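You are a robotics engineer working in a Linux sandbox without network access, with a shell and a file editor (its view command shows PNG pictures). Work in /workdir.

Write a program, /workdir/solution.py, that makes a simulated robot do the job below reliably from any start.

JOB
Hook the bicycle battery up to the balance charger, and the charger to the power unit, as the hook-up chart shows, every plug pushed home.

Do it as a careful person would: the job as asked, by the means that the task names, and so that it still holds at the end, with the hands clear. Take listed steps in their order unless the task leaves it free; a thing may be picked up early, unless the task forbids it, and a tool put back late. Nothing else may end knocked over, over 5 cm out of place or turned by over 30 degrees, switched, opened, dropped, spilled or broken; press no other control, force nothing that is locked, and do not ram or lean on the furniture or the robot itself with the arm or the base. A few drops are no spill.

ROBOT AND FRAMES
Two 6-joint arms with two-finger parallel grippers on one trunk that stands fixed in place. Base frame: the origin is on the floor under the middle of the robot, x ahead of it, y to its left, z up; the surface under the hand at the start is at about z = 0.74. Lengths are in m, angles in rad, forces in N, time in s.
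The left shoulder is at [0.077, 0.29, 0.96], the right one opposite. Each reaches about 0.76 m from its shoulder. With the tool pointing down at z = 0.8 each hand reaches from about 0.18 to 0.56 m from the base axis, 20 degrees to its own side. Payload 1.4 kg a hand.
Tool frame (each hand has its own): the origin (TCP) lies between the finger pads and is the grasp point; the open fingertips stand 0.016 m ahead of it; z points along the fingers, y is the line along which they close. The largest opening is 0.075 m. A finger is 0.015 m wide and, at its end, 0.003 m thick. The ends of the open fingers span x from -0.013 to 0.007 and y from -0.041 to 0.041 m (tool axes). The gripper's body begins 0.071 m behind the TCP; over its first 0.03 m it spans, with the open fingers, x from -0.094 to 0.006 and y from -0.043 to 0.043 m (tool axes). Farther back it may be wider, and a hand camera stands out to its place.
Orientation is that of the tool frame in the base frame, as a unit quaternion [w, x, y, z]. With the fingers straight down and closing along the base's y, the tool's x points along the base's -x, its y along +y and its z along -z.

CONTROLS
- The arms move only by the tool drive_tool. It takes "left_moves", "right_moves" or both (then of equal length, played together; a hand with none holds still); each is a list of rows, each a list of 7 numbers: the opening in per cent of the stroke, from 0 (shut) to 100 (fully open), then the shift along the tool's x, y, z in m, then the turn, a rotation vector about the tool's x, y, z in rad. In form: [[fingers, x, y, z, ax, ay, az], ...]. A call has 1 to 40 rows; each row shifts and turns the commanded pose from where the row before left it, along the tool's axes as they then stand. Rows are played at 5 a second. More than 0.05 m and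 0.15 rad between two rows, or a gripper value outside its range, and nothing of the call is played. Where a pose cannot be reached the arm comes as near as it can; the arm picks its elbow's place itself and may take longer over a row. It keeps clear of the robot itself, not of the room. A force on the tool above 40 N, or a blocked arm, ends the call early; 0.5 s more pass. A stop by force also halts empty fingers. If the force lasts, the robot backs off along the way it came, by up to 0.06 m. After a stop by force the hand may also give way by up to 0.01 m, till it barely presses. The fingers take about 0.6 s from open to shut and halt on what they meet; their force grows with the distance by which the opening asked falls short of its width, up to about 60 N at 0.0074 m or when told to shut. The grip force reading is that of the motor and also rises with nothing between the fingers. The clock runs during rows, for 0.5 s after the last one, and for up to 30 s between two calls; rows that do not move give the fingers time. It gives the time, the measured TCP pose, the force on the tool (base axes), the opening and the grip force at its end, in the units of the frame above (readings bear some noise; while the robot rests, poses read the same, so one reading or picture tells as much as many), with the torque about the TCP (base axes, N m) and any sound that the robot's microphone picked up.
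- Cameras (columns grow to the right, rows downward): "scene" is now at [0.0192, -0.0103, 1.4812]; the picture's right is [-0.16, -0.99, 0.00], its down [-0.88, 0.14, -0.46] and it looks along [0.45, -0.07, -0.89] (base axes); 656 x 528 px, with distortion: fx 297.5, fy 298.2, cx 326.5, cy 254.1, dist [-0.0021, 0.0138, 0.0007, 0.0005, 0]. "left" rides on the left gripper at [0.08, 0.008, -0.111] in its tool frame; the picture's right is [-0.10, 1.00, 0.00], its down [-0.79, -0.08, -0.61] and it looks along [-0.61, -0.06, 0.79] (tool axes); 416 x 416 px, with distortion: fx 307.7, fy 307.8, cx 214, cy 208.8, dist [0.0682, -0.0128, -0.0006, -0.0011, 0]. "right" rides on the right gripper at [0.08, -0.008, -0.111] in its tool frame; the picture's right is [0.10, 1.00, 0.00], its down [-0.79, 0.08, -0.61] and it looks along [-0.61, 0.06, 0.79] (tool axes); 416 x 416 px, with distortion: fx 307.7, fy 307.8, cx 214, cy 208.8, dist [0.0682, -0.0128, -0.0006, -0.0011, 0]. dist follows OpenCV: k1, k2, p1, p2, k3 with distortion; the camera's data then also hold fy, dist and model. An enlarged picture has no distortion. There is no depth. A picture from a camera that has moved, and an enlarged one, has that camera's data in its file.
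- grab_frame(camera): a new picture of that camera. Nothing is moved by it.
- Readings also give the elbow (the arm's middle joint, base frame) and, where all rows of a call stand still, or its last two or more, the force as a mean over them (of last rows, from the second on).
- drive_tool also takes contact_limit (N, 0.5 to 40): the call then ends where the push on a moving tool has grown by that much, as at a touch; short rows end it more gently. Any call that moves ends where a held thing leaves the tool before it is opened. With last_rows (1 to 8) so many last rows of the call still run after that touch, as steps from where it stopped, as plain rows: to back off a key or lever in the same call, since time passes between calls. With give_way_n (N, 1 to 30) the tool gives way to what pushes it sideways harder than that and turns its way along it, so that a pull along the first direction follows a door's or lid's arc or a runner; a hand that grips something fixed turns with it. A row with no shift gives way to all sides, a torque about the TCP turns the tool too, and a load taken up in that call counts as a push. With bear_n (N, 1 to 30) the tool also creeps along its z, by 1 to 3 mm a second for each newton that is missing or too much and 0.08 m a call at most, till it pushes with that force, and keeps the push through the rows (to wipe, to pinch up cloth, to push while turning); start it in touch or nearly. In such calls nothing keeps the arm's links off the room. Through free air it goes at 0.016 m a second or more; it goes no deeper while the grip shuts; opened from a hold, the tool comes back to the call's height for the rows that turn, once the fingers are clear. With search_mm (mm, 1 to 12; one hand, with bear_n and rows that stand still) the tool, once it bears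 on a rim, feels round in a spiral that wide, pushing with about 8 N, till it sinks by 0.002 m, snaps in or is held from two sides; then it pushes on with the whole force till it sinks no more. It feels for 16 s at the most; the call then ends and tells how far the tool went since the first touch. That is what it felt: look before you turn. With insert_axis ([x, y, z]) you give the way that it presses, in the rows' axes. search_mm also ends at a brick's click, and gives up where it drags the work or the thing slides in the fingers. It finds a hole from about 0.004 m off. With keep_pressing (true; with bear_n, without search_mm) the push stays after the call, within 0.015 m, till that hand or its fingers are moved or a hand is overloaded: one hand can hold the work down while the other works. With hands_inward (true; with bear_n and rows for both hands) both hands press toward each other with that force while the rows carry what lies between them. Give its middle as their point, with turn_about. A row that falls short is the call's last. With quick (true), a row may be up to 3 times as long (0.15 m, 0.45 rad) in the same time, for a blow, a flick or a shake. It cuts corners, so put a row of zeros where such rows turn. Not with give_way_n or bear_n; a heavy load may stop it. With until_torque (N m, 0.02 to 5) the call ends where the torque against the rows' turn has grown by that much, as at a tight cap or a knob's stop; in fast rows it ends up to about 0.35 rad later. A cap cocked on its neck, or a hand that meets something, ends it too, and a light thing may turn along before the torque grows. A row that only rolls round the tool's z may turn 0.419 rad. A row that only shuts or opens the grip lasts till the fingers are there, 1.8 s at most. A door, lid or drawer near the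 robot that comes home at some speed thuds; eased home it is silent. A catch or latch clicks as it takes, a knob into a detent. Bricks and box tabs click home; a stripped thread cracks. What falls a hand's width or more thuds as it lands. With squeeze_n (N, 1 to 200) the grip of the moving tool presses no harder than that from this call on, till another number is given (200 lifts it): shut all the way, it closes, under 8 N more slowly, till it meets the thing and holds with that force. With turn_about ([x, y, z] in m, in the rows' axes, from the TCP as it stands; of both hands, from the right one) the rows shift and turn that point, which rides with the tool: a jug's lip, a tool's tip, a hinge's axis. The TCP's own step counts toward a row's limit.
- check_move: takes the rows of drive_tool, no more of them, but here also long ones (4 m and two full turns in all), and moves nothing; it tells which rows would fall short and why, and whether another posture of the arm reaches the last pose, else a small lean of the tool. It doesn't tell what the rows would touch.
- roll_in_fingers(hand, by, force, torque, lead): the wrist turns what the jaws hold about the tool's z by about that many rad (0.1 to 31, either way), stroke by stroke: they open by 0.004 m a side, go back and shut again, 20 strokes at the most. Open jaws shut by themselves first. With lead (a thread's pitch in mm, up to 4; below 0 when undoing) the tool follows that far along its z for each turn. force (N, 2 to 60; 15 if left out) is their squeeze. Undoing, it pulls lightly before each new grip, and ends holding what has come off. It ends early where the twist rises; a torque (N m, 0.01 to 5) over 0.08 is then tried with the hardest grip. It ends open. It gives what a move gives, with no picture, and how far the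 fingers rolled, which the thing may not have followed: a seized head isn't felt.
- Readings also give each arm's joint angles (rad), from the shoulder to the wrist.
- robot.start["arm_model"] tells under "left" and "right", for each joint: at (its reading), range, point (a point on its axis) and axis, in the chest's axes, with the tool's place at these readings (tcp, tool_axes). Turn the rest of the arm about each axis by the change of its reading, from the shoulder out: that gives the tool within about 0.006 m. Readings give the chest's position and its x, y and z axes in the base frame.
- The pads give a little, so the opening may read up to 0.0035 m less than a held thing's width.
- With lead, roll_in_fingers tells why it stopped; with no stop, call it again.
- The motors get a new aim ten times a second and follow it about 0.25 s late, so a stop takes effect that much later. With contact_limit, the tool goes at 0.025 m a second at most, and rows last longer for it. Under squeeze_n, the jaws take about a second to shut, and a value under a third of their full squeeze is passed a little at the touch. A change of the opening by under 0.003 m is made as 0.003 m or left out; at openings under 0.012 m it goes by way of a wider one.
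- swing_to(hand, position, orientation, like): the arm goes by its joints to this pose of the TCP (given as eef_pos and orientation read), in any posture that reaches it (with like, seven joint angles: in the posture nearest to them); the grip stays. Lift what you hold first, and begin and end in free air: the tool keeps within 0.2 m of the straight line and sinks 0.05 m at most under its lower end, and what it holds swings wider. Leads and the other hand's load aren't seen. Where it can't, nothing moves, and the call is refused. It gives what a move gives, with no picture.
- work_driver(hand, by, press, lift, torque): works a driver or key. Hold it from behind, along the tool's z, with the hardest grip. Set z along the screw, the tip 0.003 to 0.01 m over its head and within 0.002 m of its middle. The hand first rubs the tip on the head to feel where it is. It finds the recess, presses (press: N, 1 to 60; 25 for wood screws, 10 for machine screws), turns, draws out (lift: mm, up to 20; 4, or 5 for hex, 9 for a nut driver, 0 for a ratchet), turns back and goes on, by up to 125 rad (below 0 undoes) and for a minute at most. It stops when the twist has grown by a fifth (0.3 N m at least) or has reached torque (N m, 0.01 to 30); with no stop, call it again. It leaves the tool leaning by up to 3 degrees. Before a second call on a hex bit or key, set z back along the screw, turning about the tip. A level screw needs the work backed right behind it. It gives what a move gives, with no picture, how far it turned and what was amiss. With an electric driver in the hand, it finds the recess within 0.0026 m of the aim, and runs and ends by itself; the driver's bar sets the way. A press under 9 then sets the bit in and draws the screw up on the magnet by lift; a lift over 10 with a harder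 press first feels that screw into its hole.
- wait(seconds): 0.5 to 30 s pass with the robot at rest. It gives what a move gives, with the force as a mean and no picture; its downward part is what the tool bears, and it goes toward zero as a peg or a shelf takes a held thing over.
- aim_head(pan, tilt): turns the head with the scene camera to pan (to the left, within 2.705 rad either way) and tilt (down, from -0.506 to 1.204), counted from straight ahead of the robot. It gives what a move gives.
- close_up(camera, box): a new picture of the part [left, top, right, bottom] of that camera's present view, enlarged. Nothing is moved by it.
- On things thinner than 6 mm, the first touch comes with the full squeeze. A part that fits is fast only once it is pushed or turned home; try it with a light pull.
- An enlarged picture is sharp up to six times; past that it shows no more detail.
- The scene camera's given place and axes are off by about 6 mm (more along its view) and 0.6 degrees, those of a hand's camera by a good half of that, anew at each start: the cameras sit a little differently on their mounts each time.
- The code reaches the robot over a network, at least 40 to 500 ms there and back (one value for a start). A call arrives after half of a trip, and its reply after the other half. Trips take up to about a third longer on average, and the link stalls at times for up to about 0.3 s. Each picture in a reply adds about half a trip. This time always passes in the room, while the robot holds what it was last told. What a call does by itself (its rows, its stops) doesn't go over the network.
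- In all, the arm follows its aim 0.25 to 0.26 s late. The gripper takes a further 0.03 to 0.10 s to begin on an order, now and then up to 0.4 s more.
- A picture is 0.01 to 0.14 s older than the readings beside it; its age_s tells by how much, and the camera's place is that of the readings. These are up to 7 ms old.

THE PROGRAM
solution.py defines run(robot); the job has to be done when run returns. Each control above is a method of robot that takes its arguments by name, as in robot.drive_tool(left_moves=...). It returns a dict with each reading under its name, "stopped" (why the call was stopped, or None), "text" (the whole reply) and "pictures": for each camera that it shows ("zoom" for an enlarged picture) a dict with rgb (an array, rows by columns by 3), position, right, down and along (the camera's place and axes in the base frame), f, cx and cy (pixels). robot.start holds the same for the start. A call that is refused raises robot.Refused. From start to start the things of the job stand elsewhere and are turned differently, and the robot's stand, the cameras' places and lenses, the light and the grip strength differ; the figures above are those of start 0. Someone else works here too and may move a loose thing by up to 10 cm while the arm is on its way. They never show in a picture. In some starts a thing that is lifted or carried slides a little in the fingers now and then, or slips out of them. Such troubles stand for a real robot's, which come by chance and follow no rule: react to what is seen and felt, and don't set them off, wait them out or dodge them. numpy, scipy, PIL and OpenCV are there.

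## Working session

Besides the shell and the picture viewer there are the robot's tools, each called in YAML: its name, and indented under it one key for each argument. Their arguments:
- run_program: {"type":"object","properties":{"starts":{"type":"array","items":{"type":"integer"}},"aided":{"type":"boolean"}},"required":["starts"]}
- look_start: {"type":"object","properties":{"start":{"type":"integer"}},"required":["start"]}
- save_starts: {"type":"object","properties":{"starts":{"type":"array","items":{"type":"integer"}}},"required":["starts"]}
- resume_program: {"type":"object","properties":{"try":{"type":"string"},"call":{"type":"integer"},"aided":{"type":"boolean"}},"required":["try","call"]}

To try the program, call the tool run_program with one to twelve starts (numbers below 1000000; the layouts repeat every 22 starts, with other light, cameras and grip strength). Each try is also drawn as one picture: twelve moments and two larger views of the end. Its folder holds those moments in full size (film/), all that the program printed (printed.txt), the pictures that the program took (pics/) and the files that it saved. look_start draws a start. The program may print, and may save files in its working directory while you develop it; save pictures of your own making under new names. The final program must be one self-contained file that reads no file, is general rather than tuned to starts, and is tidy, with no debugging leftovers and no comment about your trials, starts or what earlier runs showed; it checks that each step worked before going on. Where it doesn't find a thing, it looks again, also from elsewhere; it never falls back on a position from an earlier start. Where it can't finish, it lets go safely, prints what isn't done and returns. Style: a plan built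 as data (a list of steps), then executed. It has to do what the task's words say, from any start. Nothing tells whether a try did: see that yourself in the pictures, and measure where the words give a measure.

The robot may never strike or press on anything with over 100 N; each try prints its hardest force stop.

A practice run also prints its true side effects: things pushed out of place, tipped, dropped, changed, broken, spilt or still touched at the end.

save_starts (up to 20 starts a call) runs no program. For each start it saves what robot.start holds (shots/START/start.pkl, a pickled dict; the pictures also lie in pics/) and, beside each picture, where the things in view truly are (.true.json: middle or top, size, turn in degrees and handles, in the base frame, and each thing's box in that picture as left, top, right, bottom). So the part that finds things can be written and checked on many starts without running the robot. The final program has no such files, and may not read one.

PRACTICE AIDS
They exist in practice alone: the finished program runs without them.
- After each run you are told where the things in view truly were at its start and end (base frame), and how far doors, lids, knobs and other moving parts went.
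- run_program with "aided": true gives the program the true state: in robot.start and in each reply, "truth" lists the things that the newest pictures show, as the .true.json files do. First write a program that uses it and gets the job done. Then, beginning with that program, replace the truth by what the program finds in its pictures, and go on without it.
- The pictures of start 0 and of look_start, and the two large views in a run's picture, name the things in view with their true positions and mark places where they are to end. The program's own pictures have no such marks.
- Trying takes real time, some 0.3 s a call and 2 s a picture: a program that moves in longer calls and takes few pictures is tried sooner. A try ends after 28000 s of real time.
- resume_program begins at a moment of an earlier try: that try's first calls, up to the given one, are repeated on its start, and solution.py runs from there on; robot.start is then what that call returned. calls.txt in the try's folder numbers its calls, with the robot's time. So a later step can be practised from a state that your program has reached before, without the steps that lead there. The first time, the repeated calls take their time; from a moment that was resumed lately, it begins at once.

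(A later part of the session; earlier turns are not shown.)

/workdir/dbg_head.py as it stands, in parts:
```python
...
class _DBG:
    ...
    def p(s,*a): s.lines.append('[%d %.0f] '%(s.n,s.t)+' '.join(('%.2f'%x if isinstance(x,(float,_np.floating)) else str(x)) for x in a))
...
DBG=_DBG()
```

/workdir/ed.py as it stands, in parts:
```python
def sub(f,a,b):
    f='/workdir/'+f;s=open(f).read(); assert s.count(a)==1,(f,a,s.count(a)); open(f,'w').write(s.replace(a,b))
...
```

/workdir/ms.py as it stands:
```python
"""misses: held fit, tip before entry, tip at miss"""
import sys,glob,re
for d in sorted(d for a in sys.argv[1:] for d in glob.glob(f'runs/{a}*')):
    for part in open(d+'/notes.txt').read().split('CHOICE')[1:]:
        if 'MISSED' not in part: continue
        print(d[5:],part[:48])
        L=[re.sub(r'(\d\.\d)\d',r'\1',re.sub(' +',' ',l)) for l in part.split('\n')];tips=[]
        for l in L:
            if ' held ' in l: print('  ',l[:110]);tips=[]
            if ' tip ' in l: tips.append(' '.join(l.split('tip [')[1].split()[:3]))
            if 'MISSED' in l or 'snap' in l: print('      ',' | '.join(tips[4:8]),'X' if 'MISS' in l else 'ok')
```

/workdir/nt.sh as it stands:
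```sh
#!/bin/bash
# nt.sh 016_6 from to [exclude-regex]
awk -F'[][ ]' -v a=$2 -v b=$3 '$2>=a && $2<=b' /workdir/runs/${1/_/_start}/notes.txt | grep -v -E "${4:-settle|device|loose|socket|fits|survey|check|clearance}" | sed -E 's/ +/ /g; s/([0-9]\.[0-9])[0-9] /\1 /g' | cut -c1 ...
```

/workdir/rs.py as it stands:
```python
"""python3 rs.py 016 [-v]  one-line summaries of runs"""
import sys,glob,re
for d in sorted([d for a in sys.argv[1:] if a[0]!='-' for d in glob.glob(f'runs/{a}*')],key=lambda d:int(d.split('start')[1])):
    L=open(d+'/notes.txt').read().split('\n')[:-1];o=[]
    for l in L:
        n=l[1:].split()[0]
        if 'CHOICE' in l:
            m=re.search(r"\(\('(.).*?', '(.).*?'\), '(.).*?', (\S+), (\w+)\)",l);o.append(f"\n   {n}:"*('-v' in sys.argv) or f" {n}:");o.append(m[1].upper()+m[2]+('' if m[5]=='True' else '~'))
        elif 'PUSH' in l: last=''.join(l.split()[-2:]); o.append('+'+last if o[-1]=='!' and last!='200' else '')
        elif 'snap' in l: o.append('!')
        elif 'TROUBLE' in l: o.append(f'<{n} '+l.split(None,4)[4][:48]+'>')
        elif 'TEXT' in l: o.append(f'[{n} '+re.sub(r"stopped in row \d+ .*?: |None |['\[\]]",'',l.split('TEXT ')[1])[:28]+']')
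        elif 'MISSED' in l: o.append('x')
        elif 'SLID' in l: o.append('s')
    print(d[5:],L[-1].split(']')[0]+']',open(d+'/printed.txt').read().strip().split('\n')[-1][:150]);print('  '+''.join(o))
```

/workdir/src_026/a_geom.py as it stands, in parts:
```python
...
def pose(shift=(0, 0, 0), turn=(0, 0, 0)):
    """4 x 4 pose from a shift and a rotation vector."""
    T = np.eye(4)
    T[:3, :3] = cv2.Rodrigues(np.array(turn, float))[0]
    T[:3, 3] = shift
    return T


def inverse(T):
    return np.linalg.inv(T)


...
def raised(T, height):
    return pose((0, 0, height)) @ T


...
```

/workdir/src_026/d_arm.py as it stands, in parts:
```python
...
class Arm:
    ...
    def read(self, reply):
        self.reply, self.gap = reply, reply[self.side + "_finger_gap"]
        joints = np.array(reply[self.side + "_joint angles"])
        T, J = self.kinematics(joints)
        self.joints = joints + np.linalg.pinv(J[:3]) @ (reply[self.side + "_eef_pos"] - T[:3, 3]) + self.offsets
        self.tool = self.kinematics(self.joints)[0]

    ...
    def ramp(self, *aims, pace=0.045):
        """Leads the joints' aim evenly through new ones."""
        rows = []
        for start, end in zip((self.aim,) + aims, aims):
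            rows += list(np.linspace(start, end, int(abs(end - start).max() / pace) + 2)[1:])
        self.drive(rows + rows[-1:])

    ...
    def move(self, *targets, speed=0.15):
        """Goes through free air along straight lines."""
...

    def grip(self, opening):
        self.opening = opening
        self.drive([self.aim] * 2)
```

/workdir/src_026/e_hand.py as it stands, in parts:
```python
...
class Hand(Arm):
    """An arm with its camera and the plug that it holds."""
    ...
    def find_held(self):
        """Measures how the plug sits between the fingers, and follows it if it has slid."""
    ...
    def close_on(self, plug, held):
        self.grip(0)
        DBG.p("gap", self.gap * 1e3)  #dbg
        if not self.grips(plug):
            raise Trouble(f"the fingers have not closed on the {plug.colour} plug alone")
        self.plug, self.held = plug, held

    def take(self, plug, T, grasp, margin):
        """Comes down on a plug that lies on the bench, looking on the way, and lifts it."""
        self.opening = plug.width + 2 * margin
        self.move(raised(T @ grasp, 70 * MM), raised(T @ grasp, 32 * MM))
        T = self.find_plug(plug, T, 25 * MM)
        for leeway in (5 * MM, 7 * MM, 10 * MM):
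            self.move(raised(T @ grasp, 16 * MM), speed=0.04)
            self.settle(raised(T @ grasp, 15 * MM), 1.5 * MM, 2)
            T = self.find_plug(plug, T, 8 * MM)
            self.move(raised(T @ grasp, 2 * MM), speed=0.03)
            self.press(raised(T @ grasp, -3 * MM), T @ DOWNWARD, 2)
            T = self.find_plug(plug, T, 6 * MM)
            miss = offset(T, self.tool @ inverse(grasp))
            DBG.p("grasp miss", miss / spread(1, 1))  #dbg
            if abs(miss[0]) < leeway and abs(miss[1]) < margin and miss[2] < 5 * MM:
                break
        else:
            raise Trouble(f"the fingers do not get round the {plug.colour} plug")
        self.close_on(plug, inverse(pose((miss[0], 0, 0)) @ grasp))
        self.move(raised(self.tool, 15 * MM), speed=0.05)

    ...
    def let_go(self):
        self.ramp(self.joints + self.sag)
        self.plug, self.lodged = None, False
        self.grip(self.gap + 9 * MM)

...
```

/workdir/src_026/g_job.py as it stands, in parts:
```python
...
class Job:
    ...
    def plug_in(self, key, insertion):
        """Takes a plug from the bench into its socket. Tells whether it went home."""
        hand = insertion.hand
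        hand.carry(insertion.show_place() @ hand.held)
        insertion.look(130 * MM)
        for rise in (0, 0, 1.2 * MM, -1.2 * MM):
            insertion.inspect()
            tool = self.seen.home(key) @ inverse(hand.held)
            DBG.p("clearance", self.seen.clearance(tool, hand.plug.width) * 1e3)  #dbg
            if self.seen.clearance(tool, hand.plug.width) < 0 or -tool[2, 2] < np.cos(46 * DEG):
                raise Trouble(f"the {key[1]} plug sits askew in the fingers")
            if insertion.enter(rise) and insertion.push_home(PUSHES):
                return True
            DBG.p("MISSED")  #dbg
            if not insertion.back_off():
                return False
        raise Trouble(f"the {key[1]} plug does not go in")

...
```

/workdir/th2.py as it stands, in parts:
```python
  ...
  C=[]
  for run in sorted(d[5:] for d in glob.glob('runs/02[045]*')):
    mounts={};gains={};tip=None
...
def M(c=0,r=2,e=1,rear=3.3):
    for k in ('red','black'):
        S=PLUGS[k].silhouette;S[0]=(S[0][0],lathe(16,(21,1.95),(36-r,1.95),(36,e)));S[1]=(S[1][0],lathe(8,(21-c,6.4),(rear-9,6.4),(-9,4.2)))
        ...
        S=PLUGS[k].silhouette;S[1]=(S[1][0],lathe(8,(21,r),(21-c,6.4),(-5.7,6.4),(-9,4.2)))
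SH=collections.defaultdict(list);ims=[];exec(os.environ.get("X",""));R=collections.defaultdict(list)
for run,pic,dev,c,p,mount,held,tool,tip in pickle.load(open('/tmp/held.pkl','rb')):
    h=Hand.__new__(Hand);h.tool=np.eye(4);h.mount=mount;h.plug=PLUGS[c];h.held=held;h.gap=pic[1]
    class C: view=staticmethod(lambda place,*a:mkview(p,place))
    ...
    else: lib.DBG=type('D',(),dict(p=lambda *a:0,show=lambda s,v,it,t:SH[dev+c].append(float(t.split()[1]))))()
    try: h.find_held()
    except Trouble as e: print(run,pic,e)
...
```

resume_program:
  try: "026_start99"
  call: 33

```text
start 99: the program ran to its end; ended at 113 s after 41 calls; force stops 2, the hardest at 40 N; side effects: bc yellow lead b is still touched; picture: runs/028_start99/film.png
truly, at the start (base frame, m): red lead middle [0.286, 0.297, 0.743]; red plug middle [0.4, 0.336, 0.746], turned -94.0 degrees; red plug middle [0.392, 0.242, 0.746], turned -94.0 degrees; black lead middle [0.292, 0.111, 0.743]; black plug middle [0.391, 0.177, 0.746], turned -79.0 degrees; black plug middle [0.409, 0.085, 0.746], turned -79.0 degrees; yellow lead middle [0.317, -0.022, 0.743]; yellow plug middle [0.423, 0.019, 0.746], turned -88.0 degrees; yellow plug middle [0.427, -0.075, 0.746], turned -88.0 degrees; white lead middle [0.258, -0.112, 0.742]; white plug middle [0.373, -0.089, 0.746], turned -102.0 degrees; white plug middle [0.352, -0.181, 0.746], turned -102.0 degrees; grey bicycle battery middle [0.555, -0.185, 0.78], turned -90.0 degrees; blue balance charger middle [0.555, 0.07, 0.761], turned -90.0 degrees; green power unit middle [0.543, 0.325, 0.775], turned -90.0 degrees; teal cell middle [0.315, 0.523, 0.755], turned -90.0 degrees
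truly, at the end (base frame, m): red lead middle [0.286, 0.297, 0.743]; red plug middle [0.4, 0.336, 0.746], turned -94.0 degrees; red plug middle [0.392, 0.242, 0.746], turned -94.0 degrees; black lead middle [0.292, 0.111, 0.743]; black plug middle [0.391, 0.177, 0.746], turned -79.0 degrees; black plug middle [0.409, 0.085, 0.746], turned -79.0 degrees; yellow lead middle [0.319, -0.019, 0.743]; yellow plug middle [0.423, 0.019, 0.746], turned -88.0 degrees; yellow plug middle [0.431, -0.061, 0.746], turned -87.0 degrees; white lead middle [0.258, -0.112, 0.742]; white plug middle [0.373, -0.089, 0.746], turned -102.0 degrees; white plug middle [0.352, -0.181, 0.746], turned -102.0 degrees; grey bicycle battery middle [0.555, -0.185, 0.78], turned -90.0 degrees; blue balance charger middle [0.555, 0.07, 0.761], turned -90.0 degrees; teal cell middle [0.315, 0.523, 0.755], turned -90.0 degrees; teal cell middle [0.315, 0.559, 0.755], turned -90.0 degrees
None 30 None None 0.0167 58.1 [-3.2, -1.1, 7.3] 1.6
None 20 None None 0.0167 58.2 [-2.1, -0.6, 5.5] 1.5
None 20 None None 0.0167 57.9 [-2.5, -1.6, 4.6] 1.8
None 12 None None 0.0167 58.2 [-3.1, -1.4, 8.4] 1.6
None 12 None None 0.0167 58.1 [-2.2, -0.3, 7.9] 1.6
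None 6 None row 1 (right hand): the force on the tool changed by as much as was asked; the commanded pose now l 0.0167 58.2 [-0.6, -0.4, 0.6] 1.0
None 6 None row 1 (right hand): the force on the tool changed by as much as was asked; the commanded pose now l 0.017 58.7 [-0.5, -0.3, 0.4] 0.9
100 30 None None 0.0167 57.5 [-7.0, -2.9, 15.3] 1.5
100 20 None row 1 (right hand): the force on the tool passed its limit at 40 N (the readings are from after the 0.022 0.0 [-0.8, 0.4, 2.5] 0.8
100 20 None None 0.0167 58.5 [-7.6, -3.8, 14.8] 1.6
100 12 None None 0.0167 58.2 [-6.7, -3.0, 12.6] 1.6
100 12 None None 0.0167 58.2 [-4.0, -2.4, 10.5] 1.6
100 6  the force on the tool passed its limit at 40 N (the reading None 0.0167 58.3 [-0.4, -0.4, 0.3] 1.6
100 6 None row 1 (right hand): the force on the tool changed by as much as was asked; the commanded pose now l 0.017 57.7 [0.4, -1.2, 0.1] 0.9
200 None 0.0167 57.7 1.2
100 None 0.017 58.2 1.2
200 None 0.017 58.1 1.1
100 None 0.017 58.2 1.2
```

```bash
cd /workdir && PYTHONPATH=. python3 - <<'E'
from ed import *
sub('src/d_arm.py',"    def grip(self, opening):","""    def relax(self, kept=0.0):
        \"\"\"Takes off the load where the tool stands, but for this share of it.\"\"\"
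        self.ramp(kept * self.aim + (1 - kept) * (self.joints + self.sag))

    def grip(self, opening):""")
sub('src/e_hand.py',"        self.ramp(self.joints + self.sag)\n","        self.relax()\n")
sub('src/e_hand.py',"        self.close_on(plug, inverse(pose((miss[0]","        self.relax(kept=0.3)\n        self.close_on(plug, inverse(pose((miss[0]")
E
./build.sh dev; ./nt.sh 026_108 228 305 | grep -v "settle\|device\|clearance" | cut -c1-170; python3 ms.py 026 | cut -c1-200
```

```text
1383 solution.py
[230 315] plug 0.8 [-0.3 -0.1 -0.7 0.0 0.1 0.15]
[230 315] grasp miss [-0.6 -1.6 1.1 -0.3 0.1 -0.16]
[231 316] gap 10.60
[234 320] tip [-26.0 24.4 31.5 0.2 -0.4 -0.16]
[237 322] held 0.5 [-3.6 -0.0 -0.1 -0.0 -1.8 0. ] slid 0.6 [-0.5 0.0 -1.4 -0. -2.1 0.05] 10.60
[240 325] tip [-17.2 2.4 1.2 -0.0 -0.2 -0.02]
[242 326] tip [-11.3 0.1 0.4 0.4 0.0 -0. ]
[244 328] tip [-7.1 0.3 -0.4 0.1 0.2 0.21]
[246 329] tip [-3.6 1.2 0.2 0.1 0.1 0.11]
[248 330] tip [-1.6 1.0 -1.1 0.1 0.1 0.06]
[251 332] tip [-1.6 0.3 -1.6 -0.5 0.8 0.42]
[251 332] ENTERED
[252 334] PUSH 8 0
[253 334] tip [-1.5 0.3 -1.9 -1.6 2.9 1.24]
[253 334] MISSED
[256 338] tip [-8.0 -3.3 -2.8 -0.0 0.1 -0.48]
[259 342] held 0.5 [-0.5 -0.0 -0.0 0. -0.7 -0.02] slid 0.5 [-0.0 -0.0 -0.2 0. -0.7 0.02] 10.60
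[262 345] tip [-17.6 2.3 1.1 -0.1 -0.1 -0.04]
[264 346] tip [-11.1 -0.1 -0.1 -0.1 0.0 -0.02]
[266 348] tip [-6.4 -0.5 -0.5 -0.0 -0.0 -0.24]
[268 349] tip [-3.8 -0.3 0.1 0.4 0.1 -0.05]
[270 350] tip [-2.0 0.5 -0.8 0.2 0.2 0.29]
[273 352] tip [-2.0 0.7 -1.2 -0.9 1.5 0.97]
[273 352] ENTERED
[274 354] PUSH 8 0
[275 354] tip [-2.0 0.7 -1.4 -1.3 2.9 1.5 ]
[275 354] MISSED
[278 358] tip [-7.9 -2.1 -3.3 -0.1 0.1 -0.38]
[282 363] held 0.5 [-0.0 -0.0 -0. 0. 0.0 -0.01] slid 0.5 [ 0.0 -0.0 -0.0 -0. -0. -0.01] 10.60
[285 366] tip [-18.2 2.4 0.6 -0.2 0.1 0.28]
[287 367] tip [-11.3 0.4 1.4 -0.1 -0.0 0.09]
[289 368] tip [-6.6 0.4 1.3 -0.1 0.0 0.05]
[291 370] tip [-3.2 -0.5 1.1 0.1 0.0 -0.1 ]
[293 371] tip [-2.6 -0.4 0.7 0.1 0.0 -0.03]
[296 373] tip [ 2.5 0.1 1.5 -0.2 0.3 0.29]
[296 373] ENTERED
[297 375] PUSH 8 0
[298 375] tip [ 7.5 0.1 1.3 -0.9 1.1 0.61]
[299 379] PUSH 14 0
[300 379] tip [ 7.6 0.1 1.2 -0.8 1.2 0.72]
[301 383] PUSH 20 0
[302 383] tip [ 8.3 0.1 1.1 -0.6 1.1 0.88]
[303 389] TEXT None ['heard: snap']
[303 389] PUSH 20 2
026_start106  (('charger', 'black'), 'left', 0, True) tilt 30
   [218 295] held 0.5 [-2.2 0.0 -0.1 0.0 -2.3 -0.0] slid 0.5 [-0.2 -0.1 -0.9 0.0 -2.4 -0.0] 10.6
       -1.3 0.1 -0.1 | -0.5 1.4 -1.5 | -0.6 1.5 -2.3 X
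   [241 316] held 0.4 [-0.2 0.1 -0. 0. -0.3 0.0] slid 0.4 [-0.0 0.1 -0.1 0. -0.3 0.0] 10.6
       -1.3 0.0 0.9 | 4.1 0.1 0.7 | 8.6 0.1 0.4 | 8.6 0.1 0.4 ok
026_start108  (('charger', 'black'), 'right', 0, True) tilt 3
   [237 322] held 0.5 [-3.6 -0.0 -0.1 -0.0 -1.8 0. ] slid 0.6 [-0.5 0.0 -1.4 -0. -2.1 0.0] 10.6
       -1.6 1.0 -1.1 | -1.6 0.3 -1.6 | -1.5 0.3 -1.9 X
   [259 342] held 0.5 [-0.5 -0.0 -0.0 0. -0.7 -0.0] slid 0.5 [-0.0 -0.0 -0.2 0. -0.7 0.0] 10.6
       -2.0 0.5 -0.8 | -2.0 0.7 -1.2 | -2.0 0.7 -1.4 X
   [282 363] held 0.5 [-0.0 -0.0 -0. 0. 0.0 -0.0] slid 0.5 [ 0.0 -0.0 -0.0 -0. -0. -0.0] 10.6
       -2.6 -0.4 0.7 | 2.5 0.1 1.5 | 7.5 0.1 1.3 | 7.6 0.1 1.2 ok
026_start89  (('charger', 'black'), 'left', 0, True) tilt 30
   [230 366] held 0.7 [-0.7 -0.0 -0.0 0.0 -1.1 0.0] slid 0.7 [ 0.2 -0.0 -0.5 0.0 -1.5 -0.0] 10.5
       -2.8 -0.6 0.0 | -0.3 1.7 -1.8 | -0.3 1.5 -1.9 X
   [252 390] held 0.5 [-0.5 -0.0 -0.0 -0. -0.6 -0.0] slid 0.5 [-0.0 -0.0 -0.2 -0. -0.6 -0.0] 10.5
       -1.1 -0.7 0.3 | 3.5 0.2 0.6 | 9.7 0.2 0.5 | 9.7 0.2 0.4 ok
026_start96  (('charger', 'yellow'), 'right', 0, True) tilt 
   [88 144] held 0.7 [ 0.6 -0. 0.0 -0.2 -0.5 0.1] slid 0.7 [-0.2 -0.0 0.4 -0.3 -0.3 0.1] 17.1
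       -2.1 -1.1 -0.2 | 2.2 -0.6 -1.3 | 2.2 -0.6 -0.9 | 2.2 -0.6 -0.9 X
   [122 210] held 0.4 [-17.2 -0.6 1.1 -0.3 3.9 0.2] slid 0.8 [-2.7 -0.0 -7.9 -0.4 -1.9 0. ] 16.7
       -1.8 1.1 -0.1 | 0.6 0.9 -0.2 | 1.1 0.7 -0.2 | 3.3 0.5 -0.2 ok
```

```bash
cd /workdir && cat sv.py | head -30; python3 sv.py 026_108:held:230:240 026_106:held:210:220 026_89:held:225:232 026_88:held:225:240 -c4 -w480
```

```text
"""python3 sv.py run:regex:from:to[:step] ... [-cN] [-wN]"""
import re
from dev import *
ims=[];c=4;w=480
for a in sys.argv[1:]:
    if a[:2]=='-c': c=int(a[2:]);continue
    if a[:2]=='-w': w=int(a[2:]);continue
    r,x,lo,hi,*st=a.split(':');L=pickle.load(open(f'runs/{r.replace("_","_start")}/log.pkl','rb'))
    for e in [e for e in L if e[0]=='img' and re.search(x,e[2]) and int(lo)<=e[1]<=int(hi)][::int(st[0]) if st else 1]:
        im=cv2.imdecode(e[3],1)[:,:,::-1].copy()
        if 'survey' in e[2]: im=im[270:840,270:1420].copy();cv2.putText(im,f'{r} {e[1]}',(5,560),0,1.2,(255,255,0),2)
        ims.append(im)
import os;os.system('rm -f v/a.png');print(len(ims));mont(ims[:36],c,w=w)
4
```

View /workdir/v/a.png

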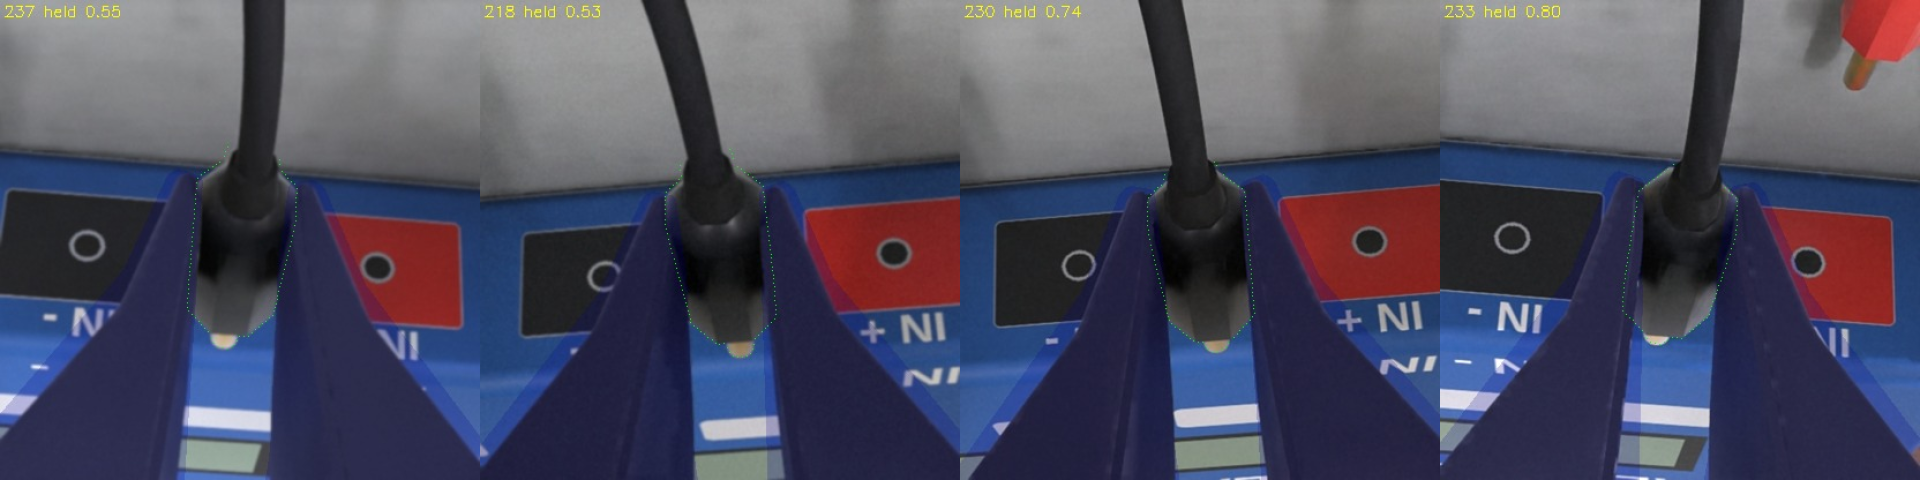

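```bash
cd /workdir && python3 - <<'E'
s=open('th2.py').read()
s=s.replace("runs/02[045]*","runs/02[0456]*").replace("SH=collections","""def PR(a,b=((1, 0.5, 1), (0.3, 5, 0.3))):
    o=lib.spread
    lib.spread=lambda s,t:o(*a) if s==(2, 0.5, 0.05) else o(*b) if s==(1,0.5,1) else o(s,t)
SH=collections""",1).replace("    try: h.find_held()","    try: '-0' in sys.argv or h.find_held()")
open('th2.py','w').write(s)
E
rm /tmp/held.pkl; cp src/b_shapes.py /tmp/b_new.py
python3 - <<'E'
# the base must be the model that each run used
s=open('/workdir/th2.py').read()
s=s.replace("    h=Hand.__new__(Hand)","    if '-b' in sys.argv: M(0.7 if run>'026' else 0)\n    h=Hand.__new__(Hand)")
open('/workdir/th2.py','w').write(s)
E
python3 th2.py -b -n; echo none; python3 th2.py -n -0;  for x in "1" "PR(((0.3,.5,.05),(.3,3,.3)))" "PR(((0.1,.5,.05),(.3,3,.3)))" "PR(((0.1,.5,.2),(.3,3,.3)))"; do echo $x; X="$x" python3 th2.py -n; done
```

```text
cblack 0.59 mean [11.    0.1  -0.24] sd [1.56 0.12 0.63] min [ 6.4  -0.14 -1.52] max [13.66  0.34  1.1 ]
cred 0.75 mean [11.44 -0.07 -0.24] sd [1.15 0.11 0.38] min [ 9.86 -0.3  -1.17] max [15.1   0.14  0.37]
pblack 0.62 mean [11.9   0.04 -0.55] sd [1.09 0.29 0.29] min [ 9.89 -0.52 -1.2 ] max [14.87  1.03  0.04]
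pred 0.76 mean [10.87  0.19  0.03] sd [1.22 0.28 0.49] min [ 8.05 -0.68 -1.25] max [14.89  1.04  1.19]
none
cblack 0.00 mean [12.58  0.11 -1.11] sd [1.8  0.48 1.05] min [ 9.51 -0.85 -3.23] max [17.76  1.05  2.06]
cred 0.00 mean [11.44  0.05 -0.47] sd [1.74 0.45 0.67] min [ 8.85 -0.84 -2.36] max [19.16  0.9   1.54]
pblack 0.00 mean [12.25  0.12 -0.64] sd [1.82 0.55 0.76] min [ 7.13 -0.81 -2.53] max [16.35  1.29  0.96]
pred 0.00 mean [11.03  0.19 -0.35] sd [1.7  0.52 0.93] min [ 7.13 -0.75 -3.13] max [14.83  1.36  2.03]
1
cblack 0.65 mean [11.32  0.12  0.01] sd [1.51 0.14 0.63] min [ 7.7  -0.11 -1.56] max [13.74  0.73  2.1 ]
cred 0.79 mean [11.56 -0.03  0.09] sd [1.13 0.11 0.37] min [10.1  -0.3  -1.06] max [14.98  0.22  0.65]
pblack 0.65 mean [11.82  0.08 -0.17] sd [1.24 0.3  0.42] min [ 9.35 -0.5  -1.04] max [15.14  1.06  0.92]
pred 0.76 mean [10.98  0.22  0.27] sd [1.39 0.29 0.49] min [ 8.22 -0.64 -0.94] max [14.97  1.09  1.5 ]
PR(((0.3,.5,.05),(.3,3,.3)))
cblack 0.66 mean [12.4   0.07 -0.59] sd [1.56 0.15 0.7 ] min [ 9.44 -0.3  -2.53] max [16.66  0.37  0.62]
cred 0.77 mean [11.58 -0.03  0.1 ] sd [1.47 0.14 0.48] min [ 9.68 -0.65 -2.32] max [18.55  0.2   0.55]
pblack 0.64 mean [12.19  0.04 -0.35] sd [1.71 0.32 0.65] min [ 7.14 -0.52 -2.03] max [16.34  1.06  1.28]
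pred 0.77 mean [11.15  0.19  0.23] sd [1.47 0.28 0.52] min [ 8.1  -0.35 -0.93] max [14.82  1.09  1.51]
PR(((0.1,.5,.05),(.3,3,.3)))
cblack 0.66 mean [12.39  0.07 -0.56] sd [1.57 0.16 0.76] min [ 9.48 -0.3  -2.53] max [16.66  0.52  1.33]
cred 0.79 mean [11.72 -0.04  0.06] sd [1.47 0.14 0.47] min [ 9.8  -0.65 -2.32] max [18.55  0.17  0.66]
pblack 0.64 mean [12.19  0.04 -0.33] sd [1.7  0.32 0.64] min [ 7.14 -0.52 -2.03] max [16.36  1.06  1.28]
pred 0.77 mean [11.17  0.2   0.23] sd [1.5  0.27 0.53] min [ 7.82 -0.35 -0.93] max [14.82  1.09  1.54]
PR(((0.1,.5,.2),(.3,3,.3)))
cblack 0.66 mean [12.39  0.07 -0.56] sd [1.57 0.17 0.74] min [ 9.49 -0.3  -2.53] max [16.66  0.65  1.04]
cred 0.78 mean [11.47 -0.03  0.14] sd [1.61 0.15 0.53] min [ 8.96 -0.65 -2.32] max [18.55  0.2   0.82]
pblack 0.64 mean [12.21  0.03 -0.37] sd [1.7  0.31 0.6 ] min [ 7.14 -0.52 -2.01] max [16.36  1.06  0.82]
pred 0.77 mean [11.06  0.2   0.25] sd [1.61 0.27 0.55] min [ 7.27 -0.35 -0.98] max [14.75  1.09  1.53]
```

```bash
cd /workdir && PYTHONPATH=. python3 - <<'E'
from ed import *
sub('src/g_job.py',"(0, 0, 1.2 * MM, -1.2 * MM)","(0, 0.5 * MM, 1.3 * MM, -1.2 * MM)")
E
cat > inj.py <<'E'

# ---- fault injection (development only)
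_N=collections.Counter()
def _wrap(cls,name,f):
    o=getattr(cls,name)
    def g(self,*a,**k):
        _N[name]+=1
        return f(_N[name],o,self,*a,**k)
    g.__name__=name;setattr(cls,name,g)
def _say(t): print('INJECT',DBG.n,t);DBG.p('INJECT',t)
def _push(n,o,s,pushes):
    if n in(1,4,8,11): _say('half in');o(s,pushes[:1] if s.hand.plug.round else ((4,0),));s.depth=7*MM;return False
    return o(s,pushes)
_wrap(Insertion,'push_home',_push)
def _stroke(n,o,s,*a):
    o(s,*a)
    if _N['push_home'] in(3,7) and 'snap' in s.hand.reply['text']: _say('deaf');s.hand.reply['text']=''
_wrap(Insertion,'stroke',_stroke)
def _plug_in(n,o,s,key,ins):
    h=ins.hand
    if n in(2,8):
        _say('drop');h.move(raised(h.tool,20*MM));h.grip(.04);h.move(raised(h.tool,10*MM));h.grip(0)
    if n in(4,10): _say('device elsewhere');ins.device=pose((0,.06 if n==4 else -.054,0))@ins.device;ins.mouth=ins.device@ins.socket
    return o(s,key,ins)
_wrap(Job,'plug_in',_plug_in)
def _take(n,o,s,plug,T,*a):
    if n in(1,6,12): _say('plug elsewhere');T=pose((-.02,.05 if n==1 else .025,0),(0,0,.3))@pose(-T[:3,3])@T+np.pad(T[:3,3:],((0,1),(3,0)))
    return o(s,plug,T,*a)
_wrap(Hand,'take',_take)
E
./build.sh dev inj.py
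```

```text
1412 solution.py
```

run_program:
  starts: [1,8,10,18]

```text
start 1: the program ran to its end; ended at 934 s after 678 calls; force stops 0; side effects: none; picture: runs/029_start1/film.png
truly, at the start (base frame, m): red lead middle [0.305, 0.249, 0.743]; red plug middle [0.419, 0.285, 0.746], turned -96.0 degrees; red plug middle [0.409, 0.191, 0.746], turned -96.0 degrees; black lead middle [0.297, 0.068, 0.743]; black plug middle [0.407, 0.117, 0.746], turned -89.0 degrees; black plug middle [0.408, 0.023, 0.746], turned -89.0 degrees; yellow lead middle [0.274, -0.084, 0.743]; yellow plug middle [0.382, -0.038, 0.746], turned -91.0 degrees; yellow plug middle [0.381, -0.132, 0.746], turned -91.0 degrees; white lead middle [0.347, -0.252, 0.743]; white plug middle [0.451, -0.199, 0.746], turned -87.0 degrees; white plug middle [0.456, -0.293, 0.746], turned -87.0 degrees; green power unit middle [0.555, 0.225, 0.775], turned -90.0 degrees; blue balance charger middle [0.544, -0.018, 0.761], turned -89.0 degrees; grey bicycle battery middle [0.554, -0.233, 0.78], turned -88.0 degrees; teal cell middle [0.315, 0.423, 0.755], turned -90.0 degrees
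truly, at the end (base frame, m): red lead middle [0.397, 0.16, 0.749]; red plug middle [0.5, 0.253, 0.761], turned -90.0 degrees; red plug middle [0.499, 0.065, 0.761], turned -90.0 degrees; black lead middle [0.397, 0.103, 0.751]; black plug middle [0.5, 0.197, 0.761], turned -90.0 degrees; black plug middle [0.499, 0.011, 0.761], turned -90.0 degrees; yellow lead middle [0.393, -0.128, 0.75]; yellow plug middle [0.497, -0.044, 0.761], turned -90.0 degrees; yellow plug middle [0.496, -0.203, 0.761], turned -90.0 degrees; white lead middle [0.393, -0.177, 0.751]; white plug middle [0.496, -0.098, 0.761], turned -90.0 degrees; white plug middle [0.496, -0.259, 0.761], turned -91.0 degrees; teal cell middle [0.315, 0.423, 0.755], turned -90.0 degrees; teal cell middle [0.315, 0.459, 0.755], turned -90.0 degrees; teal cell middle [0.315, 0.495, 0.755], turned -90.0 degrees; cell rest middle [0.315, 0.495, 0.745], turned -90.0 degrees
INJECT 26 plug elsewhere
INJECT 56 half in
INJECT 78 drop
shift_plug: the yellow plug has slipped
INJECT 149 device elsewhere
INJECT 198 half in
INJECT 252 plug elsewhere
INJECT 333 deaf
INJECT 363 drop
shift_plug: the black plug has slipped
INJECT 412 half in
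INJECT 461 device elsewhere
shift_plug: something is in the way of the red plug
INJECT 523 plug elsewhere
INJECT 597 half in
All eight plugs are home.

start 8: the program ran to its end; ended at 1069 s after 746 calls; force stops 0; side effects: none; picture: runs/029_start8/film.png
truly, at the start (base frame, m): red lead middle [0.35, 0.187, 0.743]; red plug middle [0.448, 0.257, 0.746], turned -77.0 degrees; black lead middle [0.4, 0.029, 0.743]; black plug middle [0.505, 0.086, 0.746], turned -85.0 degrees; black plug middle [0.514, -0.008, 0.746], turned -85.0 degrees; yellow lead middle [0.354, -0.116, 0.743]; yellow plug middle [0.462, -0.069, 0.746], turned -90.0 degrees; yellow plug middle [0.462, -0.163, 0.746], turned -90.0 degrees; white lead middle [0.396, -0.278, 0.743]; white plug middle [0.499, -0.223, 0.746], turned -86.0 degrees; white plug middle [0.506, -0.316, 0.746], turned -86.0 degrees; green power unit middle [0.596, 0.191, 0.775], turned -88.0 degrees; torch middle [0.596, -0.627, 1.119], turned 0.0 degrees; blue balance charger middle [0.605, -0.03, 0.761], turned -90.0 degrees; teal cell middle [0.365, 0.423, 0.755], turned -90.0 degrees
truly, at the end (base frame, m): red lead middle [0.445, 0.135, 0.751]; red plug middle [0.55, 0.222, 0.761], turned -90.0 degrees; red plug middle [0.55, 0.049, 0.761], turned -90.0 degrees; black lead middle [0.445, 0.077, 0.75]; black plug middle [0.55, 0.166, 0.761], turned -90.0 degrees; black plug middle [0.549, -0.006, 0.761], turned -90.0 degrees; yellow lead middle [0.445, -0.147, 0.75]; yellow plug middle [0.547, -0.059, 0.761], turned -90.0 degrees; yellow plug middle [0.547, -0.237, 0.761], turned -90.0 degrees; white lead middle [0.445, -0.204, 0.751]; white plug middle [0.546, -0.114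, 0.761], turned -90.0 degrees; white plug middle [0.546, -0.293, 0.761], turned -91.0 degrees; teal cell middle [0.365, 0.423, 0.755], turned -90.0 degrees; teal cell middle [0.365, 0.459, 0.755], turned -90.0 degrees; teal cell middle [0.365, 0.495, 0.755], turned -90.0 degrees; teal cell middle [0.365, 0.531, 0.755], turned -90.0 degrees
INJECT 28 plug elsewhere
shift_plug: the white plug is not where it was seen
INJECT 65 half in
INJECT 87 drop
shift_plug: the white plug has slipped
INJECT 170 plug elsewhere
INJECT 182 device elsewhere
shift_plug: the yellow plug sits askew in the fingers
INJECT 232 deaf
INJECT 303 half in
INJECT 370 drop
shift_plug: the yellow plug has slipped
INJECT 411 plug elsewhere
connect: not every plug is home yet
INJECT 517 device elsewhere
INJECT 540 deaf
INJECT 589 half in
INJECT 707 half in
All eight plugs are home.

start 10: the program ran to its end; ended at 1413 s after 959 calls; force stops 0; side effects: none; picture: runs/029_start10/film.png
truly, at the start (base frame, m): red lead middle [0.255, 0.256, 0.743]; red plug middle [0.374, 0.238, 0.746], turned -122.0 degrees; red plug middle [0.324, 0.158, 0.746], turned -122.0 degrees; black lead middle [0.24, 0.056, 0.743]; black plug middle [0.346, 0.111, 0.746], turned -86.0 degrees; black plug middle [0.353, 0.017, 0.746], turned -86.0 degrees; yellow lead middle [0.264, -0.107, 0.747]; yellow plug middle [0.358, -0.044, 0.746], turned -95.0 degrees; yellow plug middle [0.349, -0.138, 0.746], turned -95.0 degrees; white lead middle [0.231, -0.222, 0.743]; white plug middle [0.295, -0.124, 0.746], turned -56.0 degrees; white plug middle [0.347, -0.202, 0.746], turned -56.0 degrees; grey bicycle battery middle [0.496, -0.238, 0.78], turned -91.0 degrees; green power unit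 middle [0.498, 0.223, 0.775], turned -92.0 degrees; blue balance charger middle [0.505, -0.03, 0.761], turned -90.0 degrees; teal cell middle [0.265, 0.423, 0.755], turned -90.0 degrees
truly, at the end (base frame, m): red lead middle [0.348, 0.151, 0.751]; red plug middle [0.449, 0.249, 0.761], turned -90.0 degrees; red plug middle [0.449, 0.051, 0.761], turned -90.0 degrees; black lead middle [0.348, 0.094, 0.75]; black plug middle [0.45, 0.193, 0.761], turned -90.0 degrees; black plug middle [0.449, -0.003, 0.761], turned -90.0 degrees; yellow lead middle [0.359, -0.154, 0.751]; yellow plug middle [0.447, -0.057, 0.761], turned -90.0 degrees; yellow plug middle [0.447, -0.213, 0.761], turned -90.0 degrees; white lead middle [0.343, -0.19, 0.75]; white plug middle [0.446, -0.111, 0.761], turned -90.0 degrees; white plug middle [0.446, -0.269, 0.761], turned -90.0 degrees; teal cell middle [0.265, 0.423, 0.755], turned -90.0 degrees; teal cell middle [0.265, 0.459, 0.755], turned -90.0 degrees; teal cell middle [0.265, 0.495, 0.755], turned -90.0 degrees; teal cell middle [0.265, 0.531, 0.755], turned -90.0 degrees
INJECT 30 plug elsewhere
shift_plug: the white plug is not where it was seen
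INJECT 67 half in
INJECT 90 drop
shift_plug: the white plug has slipped
INJECT 154 plug elsewhere
INJECT 209 device elsewhere
INJECT 258 half in
INJECT 401 plug elsewhere
connect: not every plug is home yet
INJECT 524 deaf
INJECT 555 drop
shift_plug: the yellow plug has slipped
INJECT 602 half in
INJECT 669 device elsewhere
INJECT 781 half in
All eight plugs are home.

start 18: the program ran to its end; ended at 871 s after 607 calls; force stops 0; side effects: none; picture: runs/029_start18/film.png
truly, at the start (base frame, m): red lead middle [0.344, 0.385, 0.743]; red plug middle [0.463, 0.369, 0.746], turned -121.0 degrees; red plug middle [0.415, 0.288, 0.746], turned -121.0 degrees; black lead middle [0.385, 0.171, 0.743]; black plug middle [0.491, 0.227, 0.746], turned -85.0 degrees; black plug middle [0.5, 0.134, 0.746], turned -85.0 degrees; yellow lead middle [0.385, 0.015, 0.743]; yellow plug middle [0.477, 0.088, 0.746], turned -72.0 degrees; yellow plug middle [0.5, -0.001, 0.746], turned -75.0 degrees; white lead middle [0.371, -0.098, 0.743]; white plug middle [0.474, -0.058, 0.746], turned -95.0 degrees; green power unit middle [0.595, 0.369, 0.775], turned -91.0 degrees; teal cell middle [0.365, 0.573, 0.755], turned -90.0 degrees; teal cell middle [0.365, 0.609, 0.755], turned -90.0 degrees; grey bicycle battery middle [0.601, -0.145, 0.78], turned -90.0 degrees; blue balance charger middle [0.6, 0.105, 0.761], turned -93.0 degrees
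truly, at the end (base frame, m): red lead middle [0.451, 0.289, 0.751]; red plug middle [0.55, 0.395, 0.761], turned -90.0 degrees; red plug middle [0.55, 0.184, 0.761], turned -90.0 degrees; black lead middle [0.45, 0.233, 0.75]; black plug middle [0.55, 0.339, 0.761], turned -90.0 degrees; black plug middle [0.55, 0.13, 0.761], turned -90.0 degrees; yellow lead middle [0.447, -0.021, 0.751]; yellow plug middle [0.547, 0.076, 0.761], turned -90.0 degrees; yellow plug middle [0.547, -0.117, 0.761], turned -91.0 degrees; white lead middle [0.448, -0.076, 0.75]; white plug middle [0.546, 0.022, 0.761], turned -90.0 degrees; white plug middle [0.546, -0.173, 0.761], turned -91.0 degrees; teal cell middle [0.365, 0.573, 0.755], turned -90.0 degrees; teal cell middle [0.365, 0.609, 0.755], turned -90.0 degrees; teal cell middle [0.365, 0.645, 0.755], turned -90.0 degrees; cell rest middle [0.365, 0.645, 0.745], turned -90.0 degrees
INJECT 30 plug elsewhere
shift_plug: the yellow plug is not where it was seen
INJECT 68 half in
INJECT 91 drop
shift_plug: the white plug has slipped
INJECT 167 device elsewhere
INJECT 190 deaf
INJECT 208 plug elsewhere
INJECT 238 half in
INJECT 355 drop
shift_plug: the black plug has slipped
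INJECT 407 deaf
INJECT 437 device elsewhere
INJECT 455 half in
INJECT 466 plug elsewhere
INJECT 570 half in
All eight plugs are home.
```

```bash
cd /workdir; python3 rs.py 029 | cut -c1-900; grep -h -A5 "INJECT device" runs/029*/notes.txt | grep -v settle| cut -c1-120; grep -h -A1 "INJECT plug" runs/029*/notes.txt | grep "] plug"
```

```text
029_start1 [678 933] All eight plugs are home.
   26:Bwsx 67:Cy<86 the yellow plug has slipped> 95:By! 137:Cwsxx 209:Bw! 252:Cw! 296:Cy! 351:Cb<371 the black plug has slipped> 380:Cbx 423:Cb! 450:Pr<470 something is in the way of the red plug> 481:Pr! 523:Cr~ 544:Pb~ 566:Crx 608:Pb! 650:Cr!
029_start8 [746 1068] All eight plugs are home.
   28:Bw<30 the white plug is not where it was seen> 37:Cyx 76:Bw<96 the white plug has slipped> 105:Bw!+140 147:Cw~ 170:By<186 the yellow plug sits askew in the fingers> 197:Cws![236 the arm was blocked; the com][238 the arm was blocked; the com] 250:Byxx 314:Cys! 358:By<379 the yellow plug has slipped> 388:By~ 411:By~<432 not every plug is home yet> 437:By~ 460:By! 505:Cb! 558:Prsx 600:Cr!+202 646:Pb!+202 692:Pr 718:Pr!
029_start10 [959 1413] All eight plugs are home.
   30:Bw<32 the white plug is not where it was seen> 39:Bwx 78:Bw<99 the white plug has slipped> 108:Bw~ 131:By~ 154:By! 197:Cwxx 269:Cb~ 291:Cw~ 312:Cws! 359:Cy! 401:Bw~<444 not every plug is home yet> 452:Bw~ 489:Bw[509 heard: pop]! 545:By<563 the yellow plug has slipped> 572:Byx 613:By~ 634:By~ 657:By! 704:Cb!+223 750:Prx 792:Pr! 821:Cr~ 843:Pb~ 865:Cr!+202 913:Pb!+202
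029_start18 [607 870] All eight plugs are home.
   30:Cy<32 the yellow plug is not where it was seen> 39:Bwx 79:Cw<101 the white plug has slipped> 110:By! 156:Bw! 208:Cyx 249:Cws!+202 297:Cy! 343:Cb<363 the black plug has slipped> 372:Cb! 425:Prx 466:Cr!+202 510:Pb!+202 557:Pr 581:Pr!+140
[149 213] INJECT device elsewhere
[151 218] device 0.68 [-2.55 -4.47 -2.01  0.03  0.21 -0.21]
[151 218]    tip [-29.28  26.61  20.67  -0.35  -0.     0.19]
[153 220] held 0.80 [ 1.09  0.03  0.04 -0.53 -1.49  0.05] slid 0.93 [-0.51 -0.1   0.87 -0.49 -0.62 -0.09] 20.00
[153 220] SLID
[153 220] clearance 6.22
--
[461 641] INJECT device elsewhere
[463 645] device 0.47 [ 6.23 43.24  2.87  0.08 -0.14 -0.07]
[463 645]    tip [-36.34 -65.68  21.57   0.2    0.21  -0.16]
[465 647] held 0.77 [-0.35 -0.11 -0.    0.   -0.69 -0.24] slid 0.78 [-0.35 -0.11 -0.    0.   -0.69 -0.25] 10.60
[465 647] clearance 9.94
[468 651] device 0.99 [-1.23 27.87 -4.26  0.28 -0.07  0.53]
--
[209 323] INJECT device elsewhere
[211 328] device 0.59 [-3.57 -4.93  2.88 -0.11  0.04 -0.07]
[211 328]    tip [-27.29  29.96  14.68   0.04   0.26   0.28]
[214 331] held 0.93 [ 1.38  0.12  0.04  0.46 -0.81 -0.13] slid 1.00 [-0.2   0.03  0.83  0.5  -0.07 -0.24] 20.00
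[214 331] clearance 8.35
--
[669 1010] INJECT device elsewhere
[671 1012] device 0.88 [ 6.02 53.46 -3.94  0.13  1.8  -0.85]
[671 1012]    tip [-36.8  -84.46  17.73   0.13  -1.44   0.74]
--
[167 249] INJECT device elsewhere
[169 252] device 0.91 [  4.34 -54.42  -0.49   0.11   1.     1.98]
[169 252]    tip [-34.06  80.6   16.46  -0.29  -0.87  -1.84]
[171 255] held 0.88 [-0.26 -0.05  0.01 -0.12 -0.49 -0.32] slid 0.97 [-1.   -0.07  0.28 -0.13 -0.2  -0.38] 19.80
[171 255] clearance 7.43
[174 258] device 0.96 [ 4.8  -6.36 -2.67 -0.67  1.31 -1.42]
--
[437 648] INJECT device elsewhere
[439 652] device 1.00 [-5.31 50.52  0.69  0.45  0.3   0.4 ]
[439 652]    tip [-26.31 -75.88  25.12  -0.73  -0.33  -0.84]
[441 654] held 0.76 [-2.85  0.09  0.02  0.02  0.59 -0.08] slid 0.83 [-0.59 -0.01 -0.91  0.03 -0.07 -0.4 ] 10.50
[441 654] clearance 5.74
[444 658] device 0.97 [-0.32  0.51 -1.67  0.17  0.88 -0.37]
--
[182 276] INJECT device elsewhere
[184 279] device 0.55 [-11.08 -39.     0.88   0.94   1.22   2.58]
[184 279]    tip [-22.53   9.31  13.26  -0.83  -0.73  -2.98]
[186 282] held 0.64 [ -2.06  -0.23  -0.58  -0.27 -15.79   0.59] slid 0.75 [  0.46  -0.1   -1.7   -0.23 -17.16   0.35] 16
[186 282] clearance -7.99
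[186 282] TROUBLE shift_plug the yellow plug sits askew in the fingers
--
[517 756] INJECT device elsewhere
[519 758] device 1.00 [ 1.12 52.05  1.71  0.17 -0.04 -0.41]
[519 758]    tip [-30.22 -22.05  28.36   0.32  -0.27   0.94]
[521 761] held 0.67 [-2.68  0.03 -0.04 -0.01 -0.68 -0.03] slid 0.74 [-0.26  0.2  -1.03 -0.01 -0.7  -0.08] 10.60
[521 761] clearance 5.95
[524 765] device 1.00 [-0.86  0.75 -0.71  0.04 -0.14  0.07]
[28 55] plug 0.96 [ 22.56  28.06  -1.06  -0.22  -0.18 -15.87]
[254 356] plug 0.98 [ -7.71 -20.28  -9.26   0.18   1.19 -15.95]
[525 730] plug 0.94 [ 13.46 -28.53   1.01  -0.07  -0.15 -17.48]
[32 59] plug 0.23 [  7.41  19.98   2.2   -0.03  -0.05 -14.02]
[156 250] plug 0.99 [ 20.88 -27.36  -2.88  -0.02   0.76 -16.22]
[403 608] plug 0.80 [ 29.76 -18.8   -1.33  -0.15   0.76 -16.79]
[32 59] plug 0.05 [ 30.82 -19.6    2.27   0.     0.02  -0.39]
[210 330] plug 0.94 [ -2.25 -28.56  -1.22  -0.02   0.3  -15.96]
[468 685] plug 0.89 [ 21.08 -24.35  -2.78   0.03   0.23 -16.95]
[30 56] plug 0.26 [18.4  31.67 -0.63  0.08  0.13  2.59]
[172 263] plug 0.99 [  8.85 -28.78  -1.33  -0.08   0.45 -16.26]
[413 604] plug 0.98 [ 14.43 -27.73  -2.78  -0.12   0.64 -16.15]
```

```bash
cd /workdir && cat runs/02[456]*/notes.txt | grep "] device" | awk '{print $4}' | sort | uniq -c | awk '{printf "%s:%s ", $2, $1}'; echo; grep -H "] device 0.[0-6]" runs/02[456]*/notes.txt | cut -c1-100 | head -20; ./nt.sh 029_10 209 262 | grep "device\|PUSH\|MISS" | cut -c1-70 | head -12; python3 sv.py 029_10:survey:395:575 -c3 -w620
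```

```text
0.72:1 0.75:1 0.79:1 0.80:1 0.81:1 0.82:3 0.83:1 0.84:3 0.85:9 0.86:17 0.87:12 0.88:35 0.89:55 0.90:73 0.91:67 0.92:64 0.93:86 0.94:106 0.95:122 0.96:230 0.97:253 0.98:422 0.99:555 1.00:799 
[229 347] PUSH 8 0
[231 351] PUSH 14 0
[233 355] PUSH 20 0
[235 362] PUSH 20 2
[237 370] PUSH 22 3
[238 370] MISSED
[259 392] PUSH 4 0
[260 392] MISSED
10
```

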